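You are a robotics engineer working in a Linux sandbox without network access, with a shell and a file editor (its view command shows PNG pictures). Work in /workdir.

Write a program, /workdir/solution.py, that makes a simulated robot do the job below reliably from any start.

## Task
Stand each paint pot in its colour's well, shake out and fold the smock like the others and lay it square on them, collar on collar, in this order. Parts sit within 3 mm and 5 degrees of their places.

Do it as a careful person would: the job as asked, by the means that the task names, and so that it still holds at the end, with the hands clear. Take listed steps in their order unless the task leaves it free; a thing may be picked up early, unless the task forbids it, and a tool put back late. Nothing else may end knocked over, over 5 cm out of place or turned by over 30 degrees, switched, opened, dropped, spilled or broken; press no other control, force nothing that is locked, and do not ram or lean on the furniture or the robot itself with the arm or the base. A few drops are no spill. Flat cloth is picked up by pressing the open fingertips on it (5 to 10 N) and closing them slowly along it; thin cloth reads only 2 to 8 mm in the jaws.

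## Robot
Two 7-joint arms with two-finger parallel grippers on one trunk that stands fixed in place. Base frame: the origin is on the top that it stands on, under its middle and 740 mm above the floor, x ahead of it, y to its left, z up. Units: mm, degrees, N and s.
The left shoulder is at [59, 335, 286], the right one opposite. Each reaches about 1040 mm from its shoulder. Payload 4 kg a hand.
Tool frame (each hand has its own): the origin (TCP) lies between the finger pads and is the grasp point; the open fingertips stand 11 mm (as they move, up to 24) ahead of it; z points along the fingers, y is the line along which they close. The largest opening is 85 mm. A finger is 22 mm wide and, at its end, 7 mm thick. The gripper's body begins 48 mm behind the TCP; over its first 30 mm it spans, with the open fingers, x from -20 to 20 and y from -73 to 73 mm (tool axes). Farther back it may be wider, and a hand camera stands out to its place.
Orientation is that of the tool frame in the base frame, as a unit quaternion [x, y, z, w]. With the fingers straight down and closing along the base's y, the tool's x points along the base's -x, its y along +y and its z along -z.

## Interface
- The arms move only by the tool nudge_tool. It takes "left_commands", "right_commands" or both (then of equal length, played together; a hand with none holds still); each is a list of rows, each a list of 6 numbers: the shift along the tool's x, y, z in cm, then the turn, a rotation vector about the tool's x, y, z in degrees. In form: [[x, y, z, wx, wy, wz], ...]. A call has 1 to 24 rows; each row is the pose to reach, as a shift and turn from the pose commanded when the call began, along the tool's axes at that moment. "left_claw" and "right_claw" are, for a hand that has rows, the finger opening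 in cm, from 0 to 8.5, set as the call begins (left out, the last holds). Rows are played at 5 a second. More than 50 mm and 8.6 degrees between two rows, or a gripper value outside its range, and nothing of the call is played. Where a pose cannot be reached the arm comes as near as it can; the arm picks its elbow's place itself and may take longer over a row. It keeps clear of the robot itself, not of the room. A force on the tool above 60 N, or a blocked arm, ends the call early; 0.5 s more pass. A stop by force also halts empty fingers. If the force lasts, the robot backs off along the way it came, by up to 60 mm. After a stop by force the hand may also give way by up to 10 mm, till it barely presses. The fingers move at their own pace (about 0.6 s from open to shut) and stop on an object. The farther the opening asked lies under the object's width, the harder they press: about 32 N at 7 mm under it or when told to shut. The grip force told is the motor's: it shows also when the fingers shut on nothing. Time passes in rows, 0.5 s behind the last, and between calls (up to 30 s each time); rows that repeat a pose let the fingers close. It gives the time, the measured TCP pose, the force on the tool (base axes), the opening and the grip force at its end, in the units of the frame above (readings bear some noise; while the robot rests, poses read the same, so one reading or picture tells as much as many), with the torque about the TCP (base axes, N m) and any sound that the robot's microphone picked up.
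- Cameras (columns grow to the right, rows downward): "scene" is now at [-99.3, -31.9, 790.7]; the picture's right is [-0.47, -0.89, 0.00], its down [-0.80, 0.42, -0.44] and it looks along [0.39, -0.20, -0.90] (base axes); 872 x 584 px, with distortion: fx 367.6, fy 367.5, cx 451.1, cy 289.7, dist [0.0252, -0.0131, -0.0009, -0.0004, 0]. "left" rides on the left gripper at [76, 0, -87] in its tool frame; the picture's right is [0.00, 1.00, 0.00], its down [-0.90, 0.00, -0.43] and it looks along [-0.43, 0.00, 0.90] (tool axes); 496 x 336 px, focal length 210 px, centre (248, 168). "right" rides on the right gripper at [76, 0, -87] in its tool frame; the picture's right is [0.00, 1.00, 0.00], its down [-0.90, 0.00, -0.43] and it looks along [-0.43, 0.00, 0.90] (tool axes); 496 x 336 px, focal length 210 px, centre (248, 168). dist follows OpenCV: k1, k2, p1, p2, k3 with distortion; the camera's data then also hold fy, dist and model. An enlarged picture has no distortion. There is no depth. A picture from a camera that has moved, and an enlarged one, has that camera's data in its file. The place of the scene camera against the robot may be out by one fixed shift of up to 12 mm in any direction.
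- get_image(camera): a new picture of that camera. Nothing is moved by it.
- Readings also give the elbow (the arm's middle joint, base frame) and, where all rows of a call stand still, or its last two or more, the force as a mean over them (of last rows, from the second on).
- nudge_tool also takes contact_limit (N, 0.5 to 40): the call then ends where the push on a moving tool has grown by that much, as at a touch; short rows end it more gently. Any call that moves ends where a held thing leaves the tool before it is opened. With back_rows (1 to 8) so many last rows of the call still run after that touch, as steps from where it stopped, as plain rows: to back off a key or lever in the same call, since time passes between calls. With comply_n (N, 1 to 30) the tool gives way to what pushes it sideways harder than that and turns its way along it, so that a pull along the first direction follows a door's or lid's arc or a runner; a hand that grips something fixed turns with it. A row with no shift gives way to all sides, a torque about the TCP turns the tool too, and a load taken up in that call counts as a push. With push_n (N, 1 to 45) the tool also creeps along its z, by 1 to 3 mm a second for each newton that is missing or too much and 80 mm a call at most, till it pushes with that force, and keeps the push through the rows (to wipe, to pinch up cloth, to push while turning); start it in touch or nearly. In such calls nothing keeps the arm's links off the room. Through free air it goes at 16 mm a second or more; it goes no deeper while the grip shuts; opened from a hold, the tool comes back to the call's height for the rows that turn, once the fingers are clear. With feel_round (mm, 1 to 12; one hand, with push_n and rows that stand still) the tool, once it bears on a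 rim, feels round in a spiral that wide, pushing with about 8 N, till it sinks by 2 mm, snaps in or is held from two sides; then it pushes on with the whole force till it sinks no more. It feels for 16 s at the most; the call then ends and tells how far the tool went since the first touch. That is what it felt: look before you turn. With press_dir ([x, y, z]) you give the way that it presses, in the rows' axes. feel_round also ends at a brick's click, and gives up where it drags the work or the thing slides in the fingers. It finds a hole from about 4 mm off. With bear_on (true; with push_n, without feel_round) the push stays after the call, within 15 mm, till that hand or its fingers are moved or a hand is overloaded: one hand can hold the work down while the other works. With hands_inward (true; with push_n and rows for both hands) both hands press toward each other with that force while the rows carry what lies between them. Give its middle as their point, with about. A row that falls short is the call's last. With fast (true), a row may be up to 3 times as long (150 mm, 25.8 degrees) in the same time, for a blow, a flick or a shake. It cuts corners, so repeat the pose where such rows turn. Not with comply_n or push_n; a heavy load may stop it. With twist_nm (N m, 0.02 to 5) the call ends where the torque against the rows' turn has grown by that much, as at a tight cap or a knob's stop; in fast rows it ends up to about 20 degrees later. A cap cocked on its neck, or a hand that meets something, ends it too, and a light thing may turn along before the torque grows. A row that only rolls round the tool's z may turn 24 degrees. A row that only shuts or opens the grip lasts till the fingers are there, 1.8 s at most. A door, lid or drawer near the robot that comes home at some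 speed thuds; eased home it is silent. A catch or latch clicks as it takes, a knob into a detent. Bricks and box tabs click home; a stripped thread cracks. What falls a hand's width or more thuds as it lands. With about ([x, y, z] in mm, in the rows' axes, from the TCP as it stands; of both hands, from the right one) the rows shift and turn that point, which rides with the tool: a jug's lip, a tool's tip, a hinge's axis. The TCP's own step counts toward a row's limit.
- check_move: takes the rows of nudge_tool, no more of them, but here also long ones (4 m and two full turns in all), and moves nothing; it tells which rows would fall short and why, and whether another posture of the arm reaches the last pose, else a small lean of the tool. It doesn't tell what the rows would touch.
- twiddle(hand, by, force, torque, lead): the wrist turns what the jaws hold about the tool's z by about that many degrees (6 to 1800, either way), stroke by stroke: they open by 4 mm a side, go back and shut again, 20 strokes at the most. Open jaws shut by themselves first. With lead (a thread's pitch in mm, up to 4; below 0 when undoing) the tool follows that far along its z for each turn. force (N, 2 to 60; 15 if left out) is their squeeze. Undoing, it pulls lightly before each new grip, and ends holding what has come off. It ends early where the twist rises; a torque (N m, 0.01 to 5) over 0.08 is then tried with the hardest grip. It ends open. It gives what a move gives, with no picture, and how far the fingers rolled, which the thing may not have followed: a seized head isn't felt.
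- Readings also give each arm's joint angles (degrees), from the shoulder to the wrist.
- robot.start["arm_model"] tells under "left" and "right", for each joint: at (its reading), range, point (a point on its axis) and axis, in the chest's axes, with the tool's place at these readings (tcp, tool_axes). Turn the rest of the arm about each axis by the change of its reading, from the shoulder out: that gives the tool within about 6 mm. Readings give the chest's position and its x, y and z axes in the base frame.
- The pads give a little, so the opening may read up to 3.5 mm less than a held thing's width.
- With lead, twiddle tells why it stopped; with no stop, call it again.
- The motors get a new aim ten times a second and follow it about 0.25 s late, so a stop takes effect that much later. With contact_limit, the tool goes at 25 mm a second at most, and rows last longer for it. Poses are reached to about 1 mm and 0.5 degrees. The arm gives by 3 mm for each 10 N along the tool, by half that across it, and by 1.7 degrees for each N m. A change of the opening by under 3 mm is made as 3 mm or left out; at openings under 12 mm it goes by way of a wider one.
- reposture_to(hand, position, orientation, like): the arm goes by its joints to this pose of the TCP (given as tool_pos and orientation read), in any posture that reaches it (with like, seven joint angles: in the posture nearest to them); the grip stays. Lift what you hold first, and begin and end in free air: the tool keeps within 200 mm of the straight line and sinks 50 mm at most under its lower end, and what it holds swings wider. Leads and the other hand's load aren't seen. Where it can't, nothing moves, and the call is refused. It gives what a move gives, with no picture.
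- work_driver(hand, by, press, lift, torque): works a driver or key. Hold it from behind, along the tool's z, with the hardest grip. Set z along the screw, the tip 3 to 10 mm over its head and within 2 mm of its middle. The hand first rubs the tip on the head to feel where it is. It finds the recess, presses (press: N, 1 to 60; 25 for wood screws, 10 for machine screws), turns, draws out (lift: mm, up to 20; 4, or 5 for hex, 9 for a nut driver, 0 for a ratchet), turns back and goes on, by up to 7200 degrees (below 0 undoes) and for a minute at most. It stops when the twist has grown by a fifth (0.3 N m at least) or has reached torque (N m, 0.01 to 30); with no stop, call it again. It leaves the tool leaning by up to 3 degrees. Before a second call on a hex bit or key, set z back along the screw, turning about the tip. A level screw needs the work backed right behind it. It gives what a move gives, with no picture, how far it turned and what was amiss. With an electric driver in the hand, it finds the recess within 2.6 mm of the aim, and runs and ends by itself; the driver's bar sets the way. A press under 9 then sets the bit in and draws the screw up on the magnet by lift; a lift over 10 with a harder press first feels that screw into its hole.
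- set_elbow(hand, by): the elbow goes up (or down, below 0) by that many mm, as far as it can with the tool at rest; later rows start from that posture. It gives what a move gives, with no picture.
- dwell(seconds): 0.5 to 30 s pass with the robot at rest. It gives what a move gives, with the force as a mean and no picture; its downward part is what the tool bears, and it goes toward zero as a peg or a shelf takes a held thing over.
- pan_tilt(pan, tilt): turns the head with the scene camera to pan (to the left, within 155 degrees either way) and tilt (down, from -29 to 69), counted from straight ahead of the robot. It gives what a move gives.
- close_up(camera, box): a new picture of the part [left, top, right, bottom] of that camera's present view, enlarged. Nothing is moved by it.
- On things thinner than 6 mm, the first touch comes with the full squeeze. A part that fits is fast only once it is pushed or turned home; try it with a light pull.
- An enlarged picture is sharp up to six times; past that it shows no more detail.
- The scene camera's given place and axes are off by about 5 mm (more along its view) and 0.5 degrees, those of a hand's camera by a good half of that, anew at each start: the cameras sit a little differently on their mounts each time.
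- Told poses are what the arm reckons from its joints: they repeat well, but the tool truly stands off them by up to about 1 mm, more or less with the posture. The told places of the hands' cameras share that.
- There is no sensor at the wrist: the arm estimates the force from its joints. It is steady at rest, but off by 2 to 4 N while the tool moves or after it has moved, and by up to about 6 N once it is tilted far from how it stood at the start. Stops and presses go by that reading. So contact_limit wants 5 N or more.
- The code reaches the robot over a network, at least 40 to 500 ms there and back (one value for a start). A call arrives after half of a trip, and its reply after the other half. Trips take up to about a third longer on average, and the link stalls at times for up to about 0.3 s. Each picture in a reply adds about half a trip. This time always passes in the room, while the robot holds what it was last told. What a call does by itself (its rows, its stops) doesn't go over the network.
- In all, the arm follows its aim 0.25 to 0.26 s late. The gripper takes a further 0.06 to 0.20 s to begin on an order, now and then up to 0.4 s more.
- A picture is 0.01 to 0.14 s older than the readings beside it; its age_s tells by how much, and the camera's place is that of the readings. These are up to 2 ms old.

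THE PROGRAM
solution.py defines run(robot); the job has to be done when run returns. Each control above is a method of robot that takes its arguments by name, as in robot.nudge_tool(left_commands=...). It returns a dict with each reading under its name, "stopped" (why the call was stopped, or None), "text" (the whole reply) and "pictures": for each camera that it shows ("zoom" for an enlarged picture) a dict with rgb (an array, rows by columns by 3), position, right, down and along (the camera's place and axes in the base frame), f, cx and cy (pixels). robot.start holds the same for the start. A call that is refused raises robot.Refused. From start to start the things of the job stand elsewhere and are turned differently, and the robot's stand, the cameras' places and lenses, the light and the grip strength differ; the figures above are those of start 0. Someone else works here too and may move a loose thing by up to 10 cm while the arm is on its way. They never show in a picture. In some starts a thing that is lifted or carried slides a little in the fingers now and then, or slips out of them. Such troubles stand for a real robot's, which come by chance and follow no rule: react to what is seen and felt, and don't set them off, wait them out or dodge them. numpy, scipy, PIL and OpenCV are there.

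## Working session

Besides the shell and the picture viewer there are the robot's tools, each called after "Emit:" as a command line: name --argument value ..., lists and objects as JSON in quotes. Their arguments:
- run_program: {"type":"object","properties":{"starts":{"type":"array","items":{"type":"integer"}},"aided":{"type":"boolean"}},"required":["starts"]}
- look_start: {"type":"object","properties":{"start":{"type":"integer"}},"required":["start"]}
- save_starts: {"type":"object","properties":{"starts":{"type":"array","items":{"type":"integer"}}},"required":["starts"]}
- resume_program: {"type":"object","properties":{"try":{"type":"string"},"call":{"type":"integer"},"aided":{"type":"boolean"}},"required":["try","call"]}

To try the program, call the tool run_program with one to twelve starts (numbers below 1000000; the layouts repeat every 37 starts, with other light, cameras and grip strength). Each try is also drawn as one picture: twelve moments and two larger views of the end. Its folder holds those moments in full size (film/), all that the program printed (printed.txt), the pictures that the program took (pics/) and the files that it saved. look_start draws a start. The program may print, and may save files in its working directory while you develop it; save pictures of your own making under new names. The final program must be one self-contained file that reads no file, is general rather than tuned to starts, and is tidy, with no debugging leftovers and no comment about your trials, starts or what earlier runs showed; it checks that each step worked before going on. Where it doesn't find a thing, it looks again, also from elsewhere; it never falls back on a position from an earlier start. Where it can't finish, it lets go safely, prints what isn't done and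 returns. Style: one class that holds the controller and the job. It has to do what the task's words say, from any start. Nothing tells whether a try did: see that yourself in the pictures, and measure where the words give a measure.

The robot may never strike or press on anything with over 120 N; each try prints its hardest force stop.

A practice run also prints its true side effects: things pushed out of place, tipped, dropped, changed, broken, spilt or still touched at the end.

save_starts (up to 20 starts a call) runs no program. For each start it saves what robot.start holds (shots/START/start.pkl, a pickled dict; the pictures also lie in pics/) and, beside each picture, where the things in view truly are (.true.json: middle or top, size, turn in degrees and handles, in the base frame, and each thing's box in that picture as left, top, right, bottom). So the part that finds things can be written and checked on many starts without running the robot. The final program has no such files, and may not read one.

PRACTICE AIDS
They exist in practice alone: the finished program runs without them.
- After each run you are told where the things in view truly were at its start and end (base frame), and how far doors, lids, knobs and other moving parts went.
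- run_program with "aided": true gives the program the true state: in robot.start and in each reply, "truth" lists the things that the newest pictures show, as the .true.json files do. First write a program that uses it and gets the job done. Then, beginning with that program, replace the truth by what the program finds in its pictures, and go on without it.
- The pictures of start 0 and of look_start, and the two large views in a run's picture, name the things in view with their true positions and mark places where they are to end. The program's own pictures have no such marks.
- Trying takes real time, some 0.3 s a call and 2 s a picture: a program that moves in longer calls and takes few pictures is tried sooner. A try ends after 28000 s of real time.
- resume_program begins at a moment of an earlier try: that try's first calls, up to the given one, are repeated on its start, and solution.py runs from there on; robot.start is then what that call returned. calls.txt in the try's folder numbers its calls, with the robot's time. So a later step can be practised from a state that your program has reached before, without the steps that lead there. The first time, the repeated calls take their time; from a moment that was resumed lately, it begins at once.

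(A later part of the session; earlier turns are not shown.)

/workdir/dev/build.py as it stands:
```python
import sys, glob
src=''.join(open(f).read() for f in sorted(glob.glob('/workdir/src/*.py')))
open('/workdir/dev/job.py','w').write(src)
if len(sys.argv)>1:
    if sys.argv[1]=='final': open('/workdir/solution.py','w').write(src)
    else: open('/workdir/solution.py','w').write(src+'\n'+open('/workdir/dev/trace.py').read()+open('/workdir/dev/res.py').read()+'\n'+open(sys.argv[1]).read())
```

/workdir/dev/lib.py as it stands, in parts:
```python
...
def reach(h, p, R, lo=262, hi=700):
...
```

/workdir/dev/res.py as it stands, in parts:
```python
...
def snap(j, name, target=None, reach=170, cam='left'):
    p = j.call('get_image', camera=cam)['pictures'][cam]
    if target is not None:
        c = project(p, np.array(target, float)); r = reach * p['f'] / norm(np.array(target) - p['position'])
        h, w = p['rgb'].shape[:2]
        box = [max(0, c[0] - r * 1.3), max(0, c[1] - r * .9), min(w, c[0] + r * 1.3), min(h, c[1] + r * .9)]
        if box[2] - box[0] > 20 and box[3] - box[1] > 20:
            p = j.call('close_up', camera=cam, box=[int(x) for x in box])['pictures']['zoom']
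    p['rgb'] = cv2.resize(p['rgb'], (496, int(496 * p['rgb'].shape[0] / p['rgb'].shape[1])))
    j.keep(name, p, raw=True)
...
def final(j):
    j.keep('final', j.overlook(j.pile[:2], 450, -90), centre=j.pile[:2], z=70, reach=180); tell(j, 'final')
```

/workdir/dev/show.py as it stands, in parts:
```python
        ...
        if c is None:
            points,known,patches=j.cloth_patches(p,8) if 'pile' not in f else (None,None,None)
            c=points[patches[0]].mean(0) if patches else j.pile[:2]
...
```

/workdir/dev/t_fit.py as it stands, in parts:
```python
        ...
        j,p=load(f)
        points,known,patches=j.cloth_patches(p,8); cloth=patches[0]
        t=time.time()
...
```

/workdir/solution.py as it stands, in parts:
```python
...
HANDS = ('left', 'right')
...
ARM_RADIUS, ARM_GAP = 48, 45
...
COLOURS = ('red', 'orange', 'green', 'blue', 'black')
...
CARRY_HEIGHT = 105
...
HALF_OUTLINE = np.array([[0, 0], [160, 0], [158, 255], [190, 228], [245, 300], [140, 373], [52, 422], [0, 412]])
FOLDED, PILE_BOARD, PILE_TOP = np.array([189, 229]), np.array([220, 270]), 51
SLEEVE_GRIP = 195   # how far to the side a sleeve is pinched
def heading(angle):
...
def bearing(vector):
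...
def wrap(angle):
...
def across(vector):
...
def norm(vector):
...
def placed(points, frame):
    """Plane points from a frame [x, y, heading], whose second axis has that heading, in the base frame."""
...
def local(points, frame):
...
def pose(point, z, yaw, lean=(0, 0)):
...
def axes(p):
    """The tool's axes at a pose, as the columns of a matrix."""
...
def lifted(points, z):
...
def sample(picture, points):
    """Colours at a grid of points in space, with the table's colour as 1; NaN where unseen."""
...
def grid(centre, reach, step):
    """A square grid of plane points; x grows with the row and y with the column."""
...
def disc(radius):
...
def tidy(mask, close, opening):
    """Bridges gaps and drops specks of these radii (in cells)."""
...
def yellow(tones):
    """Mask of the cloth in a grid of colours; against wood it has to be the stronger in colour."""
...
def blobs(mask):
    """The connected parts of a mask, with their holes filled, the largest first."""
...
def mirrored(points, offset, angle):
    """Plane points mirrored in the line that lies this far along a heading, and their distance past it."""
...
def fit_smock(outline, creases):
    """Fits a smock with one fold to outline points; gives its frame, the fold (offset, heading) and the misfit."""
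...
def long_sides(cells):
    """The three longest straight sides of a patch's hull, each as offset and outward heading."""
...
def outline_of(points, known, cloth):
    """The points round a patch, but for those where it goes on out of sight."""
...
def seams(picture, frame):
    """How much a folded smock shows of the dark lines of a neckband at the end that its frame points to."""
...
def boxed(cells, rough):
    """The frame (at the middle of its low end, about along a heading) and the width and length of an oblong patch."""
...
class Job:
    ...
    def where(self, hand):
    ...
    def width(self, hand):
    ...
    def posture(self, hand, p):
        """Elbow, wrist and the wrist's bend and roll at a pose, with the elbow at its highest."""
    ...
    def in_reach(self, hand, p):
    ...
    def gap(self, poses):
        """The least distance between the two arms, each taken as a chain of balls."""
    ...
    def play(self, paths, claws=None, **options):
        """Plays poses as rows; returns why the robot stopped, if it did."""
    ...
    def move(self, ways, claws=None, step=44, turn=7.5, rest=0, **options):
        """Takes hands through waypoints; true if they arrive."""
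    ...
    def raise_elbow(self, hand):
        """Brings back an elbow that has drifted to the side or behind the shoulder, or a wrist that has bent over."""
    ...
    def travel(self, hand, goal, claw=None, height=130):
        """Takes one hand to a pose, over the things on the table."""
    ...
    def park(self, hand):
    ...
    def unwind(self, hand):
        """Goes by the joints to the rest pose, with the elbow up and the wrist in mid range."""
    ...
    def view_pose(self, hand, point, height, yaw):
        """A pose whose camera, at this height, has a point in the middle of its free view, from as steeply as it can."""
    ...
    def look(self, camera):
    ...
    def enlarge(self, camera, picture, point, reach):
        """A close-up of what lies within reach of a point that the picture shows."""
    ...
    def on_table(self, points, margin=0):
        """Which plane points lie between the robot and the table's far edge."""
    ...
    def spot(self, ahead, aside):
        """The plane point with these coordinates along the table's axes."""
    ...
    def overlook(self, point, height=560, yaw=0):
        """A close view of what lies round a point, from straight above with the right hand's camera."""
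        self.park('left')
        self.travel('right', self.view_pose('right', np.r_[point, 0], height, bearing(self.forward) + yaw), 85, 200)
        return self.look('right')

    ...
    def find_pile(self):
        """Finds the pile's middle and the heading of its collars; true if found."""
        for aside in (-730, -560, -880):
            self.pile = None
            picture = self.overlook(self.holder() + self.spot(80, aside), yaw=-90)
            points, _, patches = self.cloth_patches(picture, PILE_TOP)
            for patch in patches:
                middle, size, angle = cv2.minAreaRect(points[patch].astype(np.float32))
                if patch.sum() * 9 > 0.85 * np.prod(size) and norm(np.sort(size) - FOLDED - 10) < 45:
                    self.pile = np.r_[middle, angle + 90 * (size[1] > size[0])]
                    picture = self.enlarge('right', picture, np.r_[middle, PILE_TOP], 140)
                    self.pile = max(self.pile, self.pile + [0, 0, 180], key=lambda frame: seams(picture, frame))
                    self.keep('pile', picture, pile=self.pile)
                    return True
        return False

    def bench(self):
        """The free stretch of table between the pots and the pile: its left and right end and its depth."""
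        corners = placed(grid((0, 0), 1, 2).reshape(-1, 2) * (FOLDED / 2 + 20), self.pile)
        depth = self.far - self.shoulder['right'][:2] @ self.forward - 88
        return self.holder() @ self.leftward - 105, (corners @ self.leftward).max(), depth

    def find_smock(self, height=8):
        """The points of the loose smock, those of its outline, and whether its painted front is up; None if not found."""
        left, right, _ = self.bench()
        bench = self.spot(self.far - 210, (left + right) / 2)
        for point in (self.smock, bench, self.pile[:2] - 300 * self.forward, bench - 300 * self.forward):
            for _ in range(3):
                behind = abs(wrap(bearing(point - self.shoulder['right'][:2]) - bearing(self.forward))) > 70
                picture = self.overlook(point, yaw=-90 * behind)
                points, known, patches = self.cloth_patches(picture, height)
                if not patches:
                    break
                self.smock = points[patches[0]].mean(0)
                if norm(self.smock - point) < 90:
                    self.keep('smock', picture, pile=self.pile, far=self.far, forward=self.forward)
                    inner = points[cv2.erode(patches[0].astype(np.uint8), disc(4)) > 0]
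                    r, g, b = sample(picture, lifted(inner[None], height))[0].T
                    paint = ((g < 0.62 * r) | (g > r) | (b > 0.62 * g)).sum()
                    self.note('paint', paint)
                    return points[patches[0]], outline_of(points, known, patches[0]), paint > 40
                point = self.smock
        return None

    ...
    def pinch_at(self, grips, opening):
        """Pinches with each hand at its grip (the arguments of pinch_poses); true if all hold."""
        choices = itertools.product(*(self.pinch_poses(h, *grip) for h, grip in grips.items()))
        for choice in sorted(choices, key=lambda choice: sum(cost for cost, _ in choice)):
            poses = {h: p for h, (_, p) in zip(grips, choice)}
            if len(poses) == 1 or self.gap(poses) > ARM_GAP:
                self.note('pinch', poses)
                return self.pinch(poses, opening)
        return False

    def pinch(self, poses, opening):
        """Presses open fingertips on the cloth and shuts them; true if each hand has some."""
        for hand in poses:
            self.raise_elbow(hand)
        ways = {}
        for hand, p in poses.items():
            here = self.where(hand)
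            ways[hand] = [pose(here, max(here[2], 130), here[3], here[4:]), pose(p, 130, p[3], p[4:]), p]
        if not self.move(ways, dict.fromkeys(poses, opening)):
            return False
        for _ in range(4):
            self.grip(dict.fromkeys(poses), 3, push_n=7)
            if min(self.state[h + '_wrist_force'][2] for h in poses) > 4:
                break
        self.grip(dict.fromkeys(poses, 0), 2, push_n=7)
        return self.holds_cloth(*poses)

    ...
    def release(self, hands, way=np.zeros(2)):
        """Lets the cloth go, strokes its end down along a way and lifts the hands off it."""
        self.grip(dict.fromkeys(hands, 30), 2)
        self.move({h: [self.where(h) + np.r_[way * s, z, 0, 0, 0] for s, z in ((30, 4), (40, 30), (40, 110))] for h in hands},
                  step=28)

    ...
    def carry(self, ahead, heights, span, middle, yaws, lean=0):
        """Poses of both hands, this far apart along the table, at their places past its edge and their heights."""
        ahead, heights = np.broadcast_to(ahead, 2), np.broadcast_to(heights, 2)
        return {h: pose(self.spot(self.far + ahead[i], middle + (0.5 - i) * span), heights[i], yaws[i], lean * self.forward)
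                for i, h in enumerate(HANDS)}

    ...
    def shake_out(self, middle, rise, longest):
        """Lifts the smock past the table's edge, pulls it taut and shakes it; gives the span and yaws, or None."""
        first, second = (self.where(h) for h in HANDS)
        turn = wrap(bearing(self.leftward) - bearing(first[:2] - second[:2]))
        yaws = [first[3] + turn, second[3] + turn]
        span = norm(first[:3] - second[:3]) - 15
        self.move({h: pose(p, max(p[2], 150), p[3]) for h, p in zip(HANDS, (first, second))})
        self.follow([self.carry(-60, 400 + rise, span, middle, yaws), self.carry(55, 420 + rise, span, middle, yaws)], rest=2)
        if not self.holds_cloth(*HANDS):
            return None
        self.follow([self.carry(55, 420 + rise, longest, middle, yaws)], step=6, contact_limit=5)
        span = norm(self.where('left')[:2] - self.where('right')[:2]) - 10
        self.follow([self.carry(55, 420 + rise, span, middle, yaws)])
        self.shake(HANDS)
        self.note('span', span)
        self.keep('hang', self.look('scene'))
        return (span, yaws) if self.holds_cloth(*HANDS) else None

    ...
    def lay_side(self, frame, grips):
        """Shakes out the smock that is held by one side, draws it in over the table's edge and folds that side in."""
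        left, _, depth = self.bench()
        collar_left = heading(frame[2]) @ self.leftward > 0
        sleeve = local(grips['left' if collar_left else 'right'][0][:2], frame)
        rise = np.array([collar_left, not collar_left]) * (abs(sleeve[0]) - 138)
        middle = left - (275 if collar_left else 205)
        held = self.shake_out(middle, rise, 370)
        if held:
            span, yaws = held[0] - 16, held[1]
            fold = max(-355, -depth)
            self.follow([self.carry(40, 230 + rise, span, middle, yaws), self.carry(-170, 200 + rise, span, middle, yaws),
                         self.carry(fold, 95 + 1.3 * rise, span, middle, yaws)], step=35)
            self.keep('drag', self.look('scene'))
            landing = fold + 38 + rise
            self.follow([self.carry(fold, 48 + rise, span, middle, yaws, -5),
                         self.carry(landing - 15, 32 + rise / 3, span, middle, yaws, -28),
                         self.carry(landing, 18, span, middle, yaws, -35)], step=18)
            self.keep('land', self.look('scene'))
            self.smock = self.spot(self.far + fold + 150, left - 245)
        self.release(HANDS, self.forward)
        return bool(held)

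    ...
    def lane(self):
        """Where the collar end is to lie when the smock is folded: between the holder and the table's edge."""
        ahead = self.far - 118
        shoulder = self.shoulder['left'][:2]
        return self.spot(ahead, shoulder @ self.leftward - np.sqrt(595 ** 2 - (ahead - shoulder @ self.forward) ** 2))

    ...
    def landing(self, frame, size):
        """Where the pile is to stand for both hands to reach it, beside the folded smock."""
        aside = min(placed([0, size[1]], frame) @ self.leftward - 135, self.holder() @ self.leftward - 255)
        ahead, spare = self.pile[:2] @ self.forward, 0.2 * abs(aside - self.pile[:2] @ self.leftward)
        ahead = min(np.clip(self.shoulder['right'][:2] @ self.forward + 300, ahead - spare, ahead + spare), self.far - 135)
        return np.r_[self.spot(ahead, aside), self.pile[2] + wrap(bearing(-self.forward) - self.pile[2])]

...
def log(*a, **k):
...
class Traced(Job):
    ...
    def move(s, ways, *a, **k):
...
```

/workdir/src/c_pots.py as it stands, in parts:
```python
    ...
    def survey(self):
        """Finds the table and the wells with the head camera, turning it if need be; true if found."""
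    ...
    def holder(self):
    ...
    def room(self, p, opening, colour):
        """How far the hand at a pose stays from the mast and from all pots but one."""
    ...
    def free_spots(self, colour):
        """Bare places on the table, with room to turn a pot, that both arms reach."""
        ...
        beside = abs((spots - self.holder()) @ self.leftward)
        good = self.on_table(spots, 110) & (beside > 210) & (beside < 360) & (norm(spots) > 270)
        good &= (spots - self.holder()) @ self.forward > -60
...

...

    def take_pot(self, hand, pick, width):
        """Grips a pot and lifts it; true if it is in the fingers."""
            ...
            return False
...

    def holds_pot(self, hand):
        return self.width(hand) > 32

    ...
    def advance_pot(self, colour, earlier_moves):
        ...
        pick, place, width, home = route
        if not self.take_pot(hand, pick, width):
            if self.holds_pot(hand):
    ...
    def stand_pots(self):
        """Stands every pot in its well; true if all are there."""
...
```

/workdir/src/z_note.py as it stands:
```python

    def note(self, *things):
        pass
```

```bash
cd /workdir; cp -r src src_bak1; python - <<'EOF'
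p='src/c_pots.py'; s=open(p).read()
old=s[s.index("    def take_pot"):s.index("    def holds_pot")]
new='''    def way_up(self, hand, colour, pick, width):
        """Poses that lift a pot; near the table's edge it is first drawn in, where there is room, so it can't fall off."""
        start = pick + [0, 0, 12, 0, 0, 0]
        short = 150 - (self.far - pick[:2] @ self.forward)
        others = np.reshape([point for c, point in self.pots.items() if c != colour] + list(self.wells.values()), (-1, 1, 2))
        way = [start]
        for share, turn in itertools.product((1, 0.6), (0, 25, -25, 50, -50)):
            path = np.linspace(start, start + np.r_[share * short * (np.tan(np.radians(turn)) * self.leftward - self.forward), 10, 0, 0, 0], 8)
            if short > 10 and norm(path[1:, :2] - others).min() > 55 and all(
                    self.room(p, width, colour) > 3 and self.in_reach(hand, p) for p in path[1:]):
                way.append(path[-1])
                break
        return way + [pose(way[-1], CARRY_HEIGHT, pick[3], pick[4:])]

    def take_pot(self, hand, colour, pick, width):
        """Grips a pot and lifts it; true if it is in the fingers."""
        back = -axes(pick)[:, 2]
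        above = pick + np.r_[back * 45, 0, 0, 0]
        if not (self.travel(hand, above, width + 12, CARRY_HEIGHT) and self.move({hand: pick}, step=12)):
            self.blocked.append((hand, pick))
            return False
        self.grip({hand: width - 9}, 2)
        return (abs(self.width(hand) - width) < 5 and self.move({hand: self.way_up(hand, colour, pick, width)}, step=25)
                and abs(self.width(hand) - width) < 5)

'''
s=s.replace(old,new).replace("self.take_pot(hand, pick, width)","self.take_pot(hand, colour, pick, width)").replace("self.on_table(spots, 110)","self.on_table(spots, 135)")
open(p,'w').write(s)
EOF
cat > src/d_cloth.py <<'EOF'

    # ---------------------------------------------------------------- finding the smocks

    def overlook(self, point, yaw=0):
        """A close view of what lies round a point, from straight above with the right hand's camera."""
        self.park('left')
        self.travel('right', self.view_pose('right', np.r_[point, 0], 560, bearing(self.forward) + yaw), 85, 200)
        return self.look('right')

    def cloth_patches(self, picture, height, pile=None):
        """Plane points, where the picture shows the table off the holder and a pile, and the patches of cloth there."""
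        points = grid(picture['position'], 520, 3)
        tones = sample(picture, lifted(points, height))
        known = np.isfinite(tones[..., 0]) & self.on_table(points, 2)
        known &= (abs(local(points, np.r_[self.holder(), bearing(self.forward)])) > [98, 66]).any(-1)
        if pile is not None:
            known &= (abs(local(points, pile)) > FOLDED / 2 + 20).any(-1)
        cloth = tidy(tidy(yellow(tones) & known, 0, 1), 3, 1)
        return points, known, [patch for patch in blobs(cloth) if patch.sum() > 250]

    def find_pile(self):
        """Finds the pile's middle and the heading of its collars; true if found."""
        places = [self.holder() + self.spot(80, aside) for aside in (-730, -560, -880)]
        for place in places if self.pile is None else [self.pile[:2]] + places:
            picture = self.overlook(place, -90)
            points, _, patches = self.cloth_patches(picture, PILE_TOP)
            self.keep('pile', picture, centre=place, z=PILE_TOP)
            for patch in patches + [part for patch in patches for part in blobs(tidy(patch, 0, 15))]:
                middle, size, angle = cv2.minAreaRect(points[patch].astype(np.float32))
                if (patch.sum() * 9 > 0.85 * np.prod(size) and norm(np.sort(size) - FOLDED - 10) < 45
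                        and (self.smock is None or norm(self.smock - middle) > 100)):
                    frames = [np.r_[middle, wrap(angle + 90 * (size[1] > size[0]) + turn)] for turn in (0, 180)]
                    if self.pile is None:
                        zoom = self.enlarge('right', picture, np.r_[middle, PILE_TOP], 140)
                        frame = max(frames, key=lambda frame: seams(zoom, frame))
                    else:
                        frame = min(frames, key=lambda frame: abs(wrap(frame[2] - self.pile[2])))
                    # The thin neck hardly shows, so the middle is measured from the fold.
                    self.pile = np.r_[placed([0, np.clip(FOLDED[1] - 4 - max(size), 0, 12) / 2], frame), frame[2]]
                    self.note('pile', self.pile, size)
                    return True
        return False

    def bench(self):
        """The free stretch of table between the pots and the pile: its left and right end and its depth."""
        corners = placed(grid((0, 0), 1, 2).reshape(-1, 2) * (FOLDED / 2 + 20), self.pile)
        depth = self.far - self.shoulder['right'][:2] @ self.forward - 88
        return self.holder() @ self.leftward - 105, (corners @ self.leftward).max(), depth

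    def find_smock(self, height=8):
        """The points of the loose smock, those of its outline, and whether its painted front is up; None if not found."""
        left, right, _ = self.bench()
        bench = self.spot(self.far - 210, (left + right) / 2)
        places = [self.smock, self.pile[:2] - 300 * self.forward, bench, bench - 300 * self.forward, self.lane()]
        for point in [place for place in places if place is not None]:
            for _ in range(3):
                behind = abs(wrap(bearing(point - self.shoulder['right'][:2]) - bearing(self.forward))) > 70
                picture = self.overlook(point, -90 * behind)
                points, known, patches = self.cloth_patches(picture, height, self.pile)
                if not patches:
                    break
                self.smock = points[patches[0]].mean(0)
                if norm(self.smock - point) < 90:
                    self.keep('smock', picture, pile=self.pile, centre=self.smock, z=height)
                    inner = points[cv2.erode(patches[0].astype(np.uint8), disc(4)) > 0]
                    r, g, b = sample(picture, lifted(np.vstack([inner, self.smock])[None], height))[0].T
                    paint = ((g < 0.62 * r) | (g > r) | (b > 0.62 * g)).sum()
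                    self.note('paint', paint)
                    return points[patches[0]], outline_of(points, known, patches[0]), paint > 40
                point = self.smock
        return None

    def folded_to(self, length, height):
        """Points, frame (at the left end) and size of the smock if it is an oblong of this length, else None."""
        found = self.find_smock(height)
        if not found:
            return None
        cells = found[0]
        frame, size = boxed(cells, bearing(-self.leftward))
        flat = local(cells, frame)
        neck = np.percentile(flat[flat[:, 1] > size[1] - 16, 0], [2, 98]).mean()
        bulge, fill = abs(flat[:, 0]).max() - size[0] / 2, len(cells) * 9 / np.prod(size)
        self.note('folded', frame, size, 'neck %.0f bulge %.0f fill %.2f' % (neck, bulge, fill))
        square = (abs(size - [FOLDED[0], length]) < 22).all() and bulge < 20 and fill > 0.85
        return (cells, frame, size) if square else None

    def lies_square(self):
        """Whether the smock on the pile keeps within the pile's edges."""
        picture = self.overlook(self.pile[:2], -90)
        points, _, patches = self.cloth_patches(picture, PILE_TOP + 8)
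        self.keep('final', picture, centre=self.pile[:2], z=PILE_TOP + 8, reach=180)
        if not patches:
            return False
        flat = local(points[patches[0]], self.pile)
        self.note('overhang', np.r_[flat.max(0), -flat.min(0)] - np.tile(FOLDED / 2, 2))
        return (abs(flat) < FOLDED / 2 + 22).all()

    # ---------------------------------------------------------------- handling cloth

    def pinch_poses(self, hand, point, closing, later=np.zeros(6)):
        """Costs and poses for a pinch with the jaws closing about along a heading.

        The wrist must be able to follow a later change of the pose.
        """
        options = []
        for twist, side, pitch in itertools.product(range(-60, 61, 15), (90, -90), range(-32, 33, 8)):
            p = pose(point, point[2], closing + twist + side, heading(closing + twist + side) * pitch)
            roll, last = (self.posture(hand, q)[3] for q in (p, p + later))
            if abs(roll) < 140 and abs(roll + later[3] + wrap(last - roll - later[3])) < 155:
                if self.in_reach(hand, p) and self.in_reach(hand, p + [0, 0, 40, 0, 0, 0]) and self.room(p, 45, None) > 5:
                    options.append((abs(twist) / 15 + abs(pitch) / 10 + abs(roll) / 200 + heading(p[3]) @ self.leftward / 2, p))
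        return options

    def pinch_at(self, grips, opening):
        """Pinches with each hand at its grip (the arguments of pinch_poses); true if all hold."""
        choices = itertools.product(*(self.pinch_poses(h, *grip) for h, grip in grips.items()))
        for choice in sorted(choices, key=lambda choice: sum(cost for cost, _ in choice))[:4000]:
            poses = {h: p for h, (_, p) in zip(grips, choice)}
            if len(poses) == 1 or self.gap(poses) > ARM_GAP:
                self.note('pinch', poses)
                if self.pinch(poses, opening):
                    return True
                break
        self.put_down()
        return False

    def pinch(self, poses, opening):
        """Presses open fingertips on the cloth and shuts them; true if each hand has some."""
        ways = {}
        for hand, p in poses.items():
            self.raise_elbow(hand)
            here = self.where(hand)
            ways[hand] = [pose(here, max(here[2], 130), here[3], here[4:]), pose(p, 130, p[3], p[4:]), p + [0, 0, 22, 0, 0, 0]]
        if not self.move(ways, dict.fromkeys(poses, opening)):
            return False
        self.move(poses, step=8, contact_limit=10)
        for _ in range(5):
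            self.grip(dict.fromkeys(poses), 3, push_n=7)
            if min(self.state[h + '_wrist_force'][2] for h in poses) > 4:
                break
        self.grip(dict.fromkeys(poses, 0), 2, push_n=7)
        return self.holds_cloth(*poses)

    def holds_cloth(self, *hands):
        return all(0.9 < self.width(hand) < 25 for hand in hands)

    def release(self, way=np.zeros(2)):
        """Lets the cloth go, strokes its end down along a way and lifts the hands off it."""
        hands = [h for h in HANDS if self.width(h) < 25]
        if hands:
            self.grip(dict.fromkeys(hands, 30), 2)
            steps = [np.r_[way * length, rise, 0, 0, 0] for length, rise in ((30, 4), (40, 30), (40, 110))]
            self.move({h: list(self.where(h) + steps) for h in hands}, step=28)

    def put_down(self, way=np.zeros(2)):
        """Lets the cloth go; if it is still up in the air, it is first laid on the bench."""
        high = [h for h in HANDS if self.holds_cloth(h) and self.where(h)[2] > 130]
        if high:
            for hand in set(HANDS) - set(high):
                self.park(hand)
            left, _, depth = self.bench()
            here = np.mean([self.where(h)[:3] for h in high], 0)
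            marks = [np.r_[self.spot(self.far - back, left - 230), z] for back, z in ((80, max(here[2], 300)), (min(depth, 320), 70))]
            self.move({h: [self.where(h) + np.r_[mark - here, 0, 0, 0] for mark in marks] for h in high})
            self.smock = self.spot(self.far - 200, left - 230)
        self.release(way)

    def carry(self, ahead, heights, span, middle, yaws, lean=0):
        """Poses of both hands, this far apart along the table, at their places past its edge and their heights."""
        ahead, heights = np.broadcast_to(ahead, 2), np.broadcast_to(heights, 2)
        return {h: pose(self.spot(self.far + ahead[i], middle + (0.5 - i) * span), heights[i], yaws[i], lean * self.forward)
                for i, h in enumerate(HANDS)}

    def follow(self, stations, **options):
        return self.move({h: [station[h] for station in stations] for h in HANDS}, **options)

    # ---------------------------------------------------------------- shaking out

    def tip_grip(self, hand, cells, origin, size=30):
        """The pinch at the cloth's farthest tip from a point, of those that a hand can reach."""
        for cell in cells[np.argsort(-norm(cells - origin))[::max(25, len(cells) // 60)]]:
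            tip = cells[norm(cells - cell) < size].mean(0)
            grip = lifted(tip, 7), bearing(tip - origin) + 90
            if self.on_table(tip, 12) and self.pinch_poses(hand, *grip):
                break
        return {hand: grip}

    def take_ends(self, grip, middle):
        """Lifts the smock off its middle by one grip, trails it and takes its farthest tip as well; true if both hold."""
        left, _, _ = self.bench()
        if not self.pinch_at(grip, 45):
            return False
        base, along = self.shoulder['right'][:2], bearing(self.forward)
        start = self.spot(self.far - 90, left + 65)
        way = [pose(middle, self.where('right')[2] + 300, self.where('right')[3])]
        for angle in np.linspace(bearing(middle - base), bearing(start - base), 4)[:-1]:
            way.append(pose(base + heading(angle) * np.clip(norm(middle - base), 380, 500), 620, angle))
        self.move({'right': way + [pose(start, 600, along - 30)]})
        self.move({'right': [pose(start, 400, along - 60), pose(self.spot(self.far - 150, left - 455), 200, along - 90)]})
        self.smock = self.spot(self.far - 150, left - 200)
        if self.holds_cloth('right'):
            self.travel('left', self.view_pose('left', np.r_[self.spot(self.far - 140, left - 110), 0], 450, along - 90), 85)
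            picture = self.look('left')
            self.keep('tail', picture, pile=self.pile, centre=self.smock, cam='left')
            points, _, patches = self.cloth_patches(picture, 8, self.pile)
            if patches:
                return self.pinch_at(self.tip_grip('left', points[patches[0]], self.where('right')[:2]), 45)
        self.put_down()
        return False

    def shake_out(self, middle, rise, longest):
        """Lifts the smock past the table's edge, pulls it taut and shakes it; gives the span and yaws, or None."""
        first, second = (self.where(h) for h in HANDS)
        turn = wrap(bearing(self.leftward) - bearing(first[:2] - second[:2]))
        yaws = [first[3] + turn, second[3] + turn]
        span = norm(first[:3] - second[:3]) - 15
        self.move({h: pose(p, max(p[2], 150), p[3]) for h, p in zip(HANDS, (first, second))})
        for ahead, height in ((-60, 400), (55, 420)):
            if not self.holds_cloth(*HANDS):
                return None
            self.follow([self.carry(ahead, height + rise, span, middle, yaws)])
        self.follow([self.carry(55, 420 + rise, longest, middle, yaws)], step=6, contact_limit=5)
        span = norm(self.where('left')[:2] - self.where('right')[:2]) - 10
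        self.follow([self.carry(55, 420 + rise, span, middle, yaws)])
        self.note('span', span)
        if self.holds_cloth(*HANDS):
            swings = [np.r_[self.forward * 55, -25, 0, 0, 0], np.r_[self.forward * -25, 15, 0, 0, 0]]
            self.play({h: [self.where(h) + s for s in swings * 3] + [self.where(h)] * 5 for h in HANDS}, fast=True)
        return (span, yaws) if self.holds_cloth(*HANDS) else None

    def lay_open(self):
        """Shakes out the smock that both hands hold by its ends and draws it in over the table's edge."""
        left, right, depth = self.bench()
        middle = left - 255
        held = self.shake_out(middle, np.zeros(2), 540)
        if held:
            span, yaws = held
            end = -min(depth, 360)
            short = min(span, left - right - 30)
            self.follow([self.carry(40, 230, span, middle, yaws), self.carry(-170, 200, span, middle, yaws),
                         self.carry(end + 20, 70, span, middle, yaws),
                         self.carry(end, 14, short, min(middle + (span - short) / 2, left - 15 - short / 2), yaws)], step=35)
            self.smock = self.spot(self.far - 190, middle)
        self.put_down()

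    def side_grips(self, cells, frame, side):
        """The pinches at one side's hem corner and on top of its sleeve."""
        flat = local(cells, frame) * [side, 1]
        corner = flat[((flat @ [1, -1]) - 3 * np.maximum(norm(flat - HALF_OUTLINE[1]) - 50, 0)).argmax()]
        corner = placed(flat[norm(flat - corner) < 28].mean(0) * [side, 1], frame)
        normal = heading(55)
        for lateral in range(SLEEVE_GRIP, 140, -5):
            seam = np.array([lateral, np.interp(lateral, *HALF_OUTLINE[[5, 4]].T)])
            strip = flat[(abs((flat - seam) @ across(normal)) < 5) & (norm(flat - seam) < 40)]
            seam = placed((seam + (((strip - seam) @ normal).max(initial=-40) - 8) * normal) * [side, 1], frame)
            if self.on_table(seam, 22):
                break
        return {'left': (lifted(corner, 7), frame[2] - 90 * side), 'right': (lifted(seam, 7), frame[2] - 55 * side)}

    def lay_side(self, frame):
        """Shakes out the smock that is held by one side, draws it in over the table's edge and folds that side in.

        True if the whole length of that side was stretched between the hands.
        """
        left, _, depth = self.bench()
        rise = np.array([0, abs(local(self.where('right')[:2], frame)[0]) - 138])
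        middle = left - 205
        held = self.shake_out(middle, rise, 370)
        if held:
            span, yaws = held[0] - 16, held[1]
            fold = max(-355, -depth)
            self.follow([self.carry(40, 230 + rise, span, middle, yaws), self.carry(-170, 200 + rise, span, middle, yaws),
                         self.carry(fold, 95 + 1.3 * rise, span, middle, yaws)], step=35)
            landing = fold + 38 + rise
            self.follow([self.carry(fold, 48 + rise, span, middle, yaws, -5),
                         self.carry(landing - 15, 32 + rise / 3, span, middle, yaws, -28),
                         self.carry(landing, 18, span, middle, yaws, -35)], step=18)
            self.smock = self.spot(self.far + fold + 150, left - 245)
        taut = bool(held) and held[0] > 335 and self.holds_cloth(*HANDS)
        self.put_down(self.forward)
        return taut

    # ---------------------------------------------------------------- folding

    def fold_over(self, line, pull, height):
        """Draws the pinched smock along the table and folds what is held over a line (offset, heading) on it.

        True if both hands held on.
        """
        ways = {}
        for hand in HANDS:
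            here = self.where(hand)
            way = mirrored(here[:2], *line)[0] - here[:2]
            start = here[:2] + pull
            ways[hand] = [pose(here[:2] + 0.1 * pull, 35, here[3], here[4:]), pose(start, 35, here[3])]
            ways[hand] += [pose(start + share * way, height + rise * norm(way) / 2, here[3], -lean * way / norm(way))
                           for share, rise, lean in ((0.2, 0.5, 0), (0.5, 0.7, 10), (0.8, 0.4, 28), (1, 0, 35))]
        self.move({h: way[:2] for h, way in ways.items()}, step=30)
        self.move({h: way[2:] for h, way in ways.items()}, step=22)
        held = self.holds_cloth(*HANDS)
        self.release(-heading(line[1]) if way @ heading(line[1]) < 0 else heading(line[1]))
        return held

    def lane(self):
        """Where the collar end is to lie when the smock is folded: between the holder and the table's edge."""
        ahead = self.far - 118
        shoulder = self.shoulder['left'][:2]
        return self.spot(ahead, shoulder @ self.leftward - np.sqrt(595 ** 2 - (ahead - shoulder @ self.forward) ** 2))

    def fold_far_side(self, cells, crease):
        """Folds in the held side of a smock whose near side is folded in, and draws it in line with the lane."""
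        middle = (mirrored(cells.mean(0), crease[0] - FOLDED[0] / 2, crease[1])[0] + cells.mean(0)) / 2
        pull = self.forward * ((self.lane() - middle) @ self.forward)
        self.smock = middle + pull
        return self.fold_over((crease[0] - FOLDED[0] - 8, crease[1]), pull, 18)

    def fold_sides(self):
        """Shakes the smock out and lays it anew till it is flat and face down, then folds its sides in; true if done."""
        taut, misses = False, 0
        for turn in range(14):
            found = self.find_smock()
            if not found:
                return False
            self.memo()
            cells, outline, front = found
            frame, crease, misfit = fit_smock(outline, long_sides(cells))
            side = min((1, -1), key=lambda s: mirrored(placed([[160 * s, 0], [190 * s, 338]], frame), *crease)[1].max())
            panel = -mirrored(placed([0, 200], frame), *crease)[1]
            slant = wrap(crease[1] - frame[2] + 90)
            self.note('fit', frame, np.array(crease), 'misfit %.1f panel %.0f slant %.0f area %.0f' % (misfit, panel, slant, len(cells) * .09), front, taut)
            spread = misfit < 8 and len(cells) * 9 > 60000
            if not spread or misses > 1 or heading(frame[2]) @ self.leftward > 0:
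                origin = cells.mean(0) + 300 * spread * -heading(frame[2])
                taut = False
                held = self.take_ends(self.tip_grip('right', cells, origin, 32 + 10 * misses), cells.mean(0))
                if held:
                    self.lay_open()
            else:
                held = self.pinch_at(self.side_grips(cells, frame, side), 30)
                neat = misfit < 5.5 + turn / 6 and abs(panel - 88) < 12 + turn and abs(slant) < 7 + turn / 2
                if held and taut and neat and not front:
                    return self.fold_far_side(cells, crease)
                taut = self.lay_side(frame) if held else taut
            misses = 0 if held else misses + 1
        return False

    def end_grips(self, cells, frame, height, later):
        """The pinches at both corners of a folded smock's end (the frame's origin); the left hand takes the far one."""
        flat = local(cells, frame)
        sides = np.percentile(flat[flat[:, 1] < 50, 0], [10, 90])
        points = placed([[side, flat[abs(flat[:, 0] - side) < 8, 1].min() + 8] for side in sides], frame)
        points = sorted(points, key=lambda point: -point @ self.forward)
        return {h: (lifted(point, height), frame[2], later) for h, point in zip(HANDS, points)}

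    def fold_hem(self):
        """Draws the strip into the lane and folds its hem up toward the collar; true if done."""
        for _ in range(3):
            strip = self.folded_to(HALF_OUTLINE[:, 1].max(), 8)
            if not strip:
                return False
            self.memo()
            cells, frame, size = strip
            along = heading(frame[2])
            pull = self.lane() - placed([0, size[1]], frame)
            pull += self.forward * ((self.lane() - frame[:2] - pull) @ self.forward)
            crease = size[1] - FOLDED[1] - 10
            if self.pinch_at(self.end_grips(cells, frame, 10, np.r_[pull + 2 * crease * along, 0, 0, -35 * along]), 30):
                self.smock = self.lane() + self.leftward * FOLDED[1] / 2
                return self.fold_over((frame[:2] @ along + crease, frame[2]), pull, 26)
        return False

    # ---------------------------------------------------------------- piling

    def push_board(self, goal):
        """Pushes the pile's board toward a frame by a long edge.

        Both open fingers push, which steers it. Where that is out of reach, the shut fingers push it a short way.
        """
        side = np.sign((goal[:2] - self.pile[:2]) @ heading(self.pile[2] + 90))

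        def behind(frame, gap, z):
            way = side * heading(frame[2] + 90)
            return pose(frame[:2] - way * (PILE_BOARD[0] / 2 + 11 + gap), z, bearing(-way), lean * way)

        opening, low = 85, -9
        for lean in (8, 0, -8):
            if self.in_reach('right', behind(self.pile, 22, 20)):
                break
        else:
            opening, low, goal = 0, 8, np.r_[placed([-110 * side, 0], self.pile), self.pile[2]]
        self.travel('right', behind(self.pile, 22, 120), opening, 170)
        self.move({'right': behind(self.pile, 22, low + 30)})
        if self.move({'right': behind(self.pile, 22, low)}, step=8, contact_limit=10):
            self.move({'right': [behind(self.pile, 0, low), behind(goal, 0, low)]}, step=16)
            self.pile = goal
        self.move({'right': [behind(self.pile, 22, self.where('right')[2] + 3), behind(self.pile, 30, 170)]})

    def slide_pile(self, goal):
        """Slides the pile on its board to a frame; true if it is there."""
        for _ in range(4):
            if abs(local(goal[:2], self.pile)[0]) < 20:
                break
            self.push_board(goal)
            if not self.find_pile():
                return False
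        return norm(self.pile[:2] - goal[:2]) < 40 and abs(wrap(self.pile[2] - goal[2])) < 15

    def landing(self, frame, size):
        """Where the pile is to stand for both hands to reach it, beside the folded smock."""
        aside = min(placed([0, size[1]], frame) @ self.leftward - 135, self.holder() @ self.leftward - 255)
        ahead, spare = self.pile[:2] @ self.forward, 0.2 * abs(aside - self.pile[:2] @ self.leftward)
        ahead = min(np.clip(self.shoulder['right'][:2] @ self.forward + 300, ahead - spare, ahead + spare), self.far - 135)
        return np.r_[self.spot(ahead, aside), bearing(-self.forward)]

    def turn_onto_pile(self, frame, size, turn):
        """Lifts the smock that is held by its fold (the frame's origin), turns it and draws it onto the pile."""
        first = {h: self.where(h) for h in HANDS}
        span = norm(first['left'][:2] - first['right'][:2]) + 2

        def station(middle, z, angle, lean=0):
            return {h: pose(middle + side * span / 2 * heading(frame[2] + 90 + angle), z, first[h][3] + angle * (1 - 30 / turn),
                            lean * heading(frame[2] + angle)) for h, side in zip(HANDS, (1, -1))}

        outward = -heading(self.pile[2])
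        top, near, end = placed([0, 140], frame), self.pile[:2] - 150 * outward, size[1] / 2 - 21
        lift = [station(placed([0, along], frame), z, 0) for along, z in ((25, 70), (70, 150), (130, 230), (140, 300))]
        swing = [station(top + share * (near - top), 305, turn * min(1, 1.5 * share)) for share in (1 / 3, 2 / 3, 1)]
        lay = [station(self.pile[:2] + along * outward, PILE_TOP + z, turn, lean) for along, z, lean in (
            (-150, 195, 0), (-100, 190, 0), (end - 120, 150, 0), (end - 55, 95, 12), (end - 15, 45, 25), (end, 20, 30))]
        self.follow(lift + swing, step=42)
        self.follow(lay, step=26)
        held = self.holds_cloth(*HANDS)
        self.release(outward)
        self.smock = None
        return held

    def stack(self):
        """Lays the folded smock on the pile, which stands beside it; true if it lies square there."""
        for _ in range(3):
            package = self.folded_to(FOLDED[1], 28)
            if not package:
                return False
            self.memo()
            cells, frame, size = package
            turn = wrap(self.pile[2] - frame[2] + 180)
            later = np.r_[self.pile[:2] + 60 * heading(self.pile[2]) - frame[:2], 0, turn - 30, 0, 0]
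            if self.pinch_at(self.end_grips(cells, frame, 20, later), 45):
                return self.turn_onto_pile(frame, size, turn) and self.lies_square()
        return False

    def put_smock_away(self):
        """Shakes out, folds and piles the smock, anew if it comes out untidy; gives what isn't done."""
        if not self.find_pile():
            return 'the pile was not found, so the smock is not folded'
        for attempt in range(4):
            if attempt and self.smock is None:
                middle = placed([0, 40], self.pile)
                if self.take_ends({'right': (lifted(middle, PILE_TOP + 15), self.pile[2])}, middle):
                    self.lay_open()
            package = self.fold_sides() and self.fold_hem() and self.folded_to(FOLDED[1], 28)
            if package and self.find_pile():
                home = self.pile
                stacked = self.slide_pile(self.landing(*package[1:])) and self.stack()
                self.memo()
                if not self.slide_pile(home):
                    return 'the pile is not back in its place'
                if stacked:
                    return None
        return 'the smock does not lie neatly folded on the pile'

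    # ---------------------------------------------------------------- the job

    def run(self):
        if not self.survey():
            print('Not done: the table and the wells were not found, so nothing was moved.')
            return
        for hand in HANDS:
            self.unwind(hand)
        if self.stand_pots():
            undone = self.put_smock_away()
        else:
            undone = f'pots not in their wells ({", ".join(c for c in COLOURS if c not in self.seated)}), and the smock'
        for hand in HANDS:
            self.park(hand)
        print(f'Not done: {undone}.' if undone else 'Done.')
EOF
cat > dev/full.py <<'EOF'
def run(robot):
    j = Traced(robot)
    j.run()
    log('TRUTH end', j.truth)
EOF
sed -i 's/j.cloth_patches(p,8) if/j.cloth_patches(p,8,j.pile) if/' dev/show.py; sed -i 's/j.cloth_patches(p,8)/j.cloth_patches(p,8,j.pile)/' dev/t_fit.py
sed -i "s/j.overlook(j.pile\[:2\], 450, -90)/j.overlook(j.pile[:2], -90)/" dev/res.py
cat >> src/z_note.py <<'EOF'

    def keep(self, *things, **more):
        pass

    def memo(self):
        pass
EOF
python dev/build.py dev/full.py; python -m pyflakes solution.py 2>/dev/null | head
```

```text
(no output)
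```

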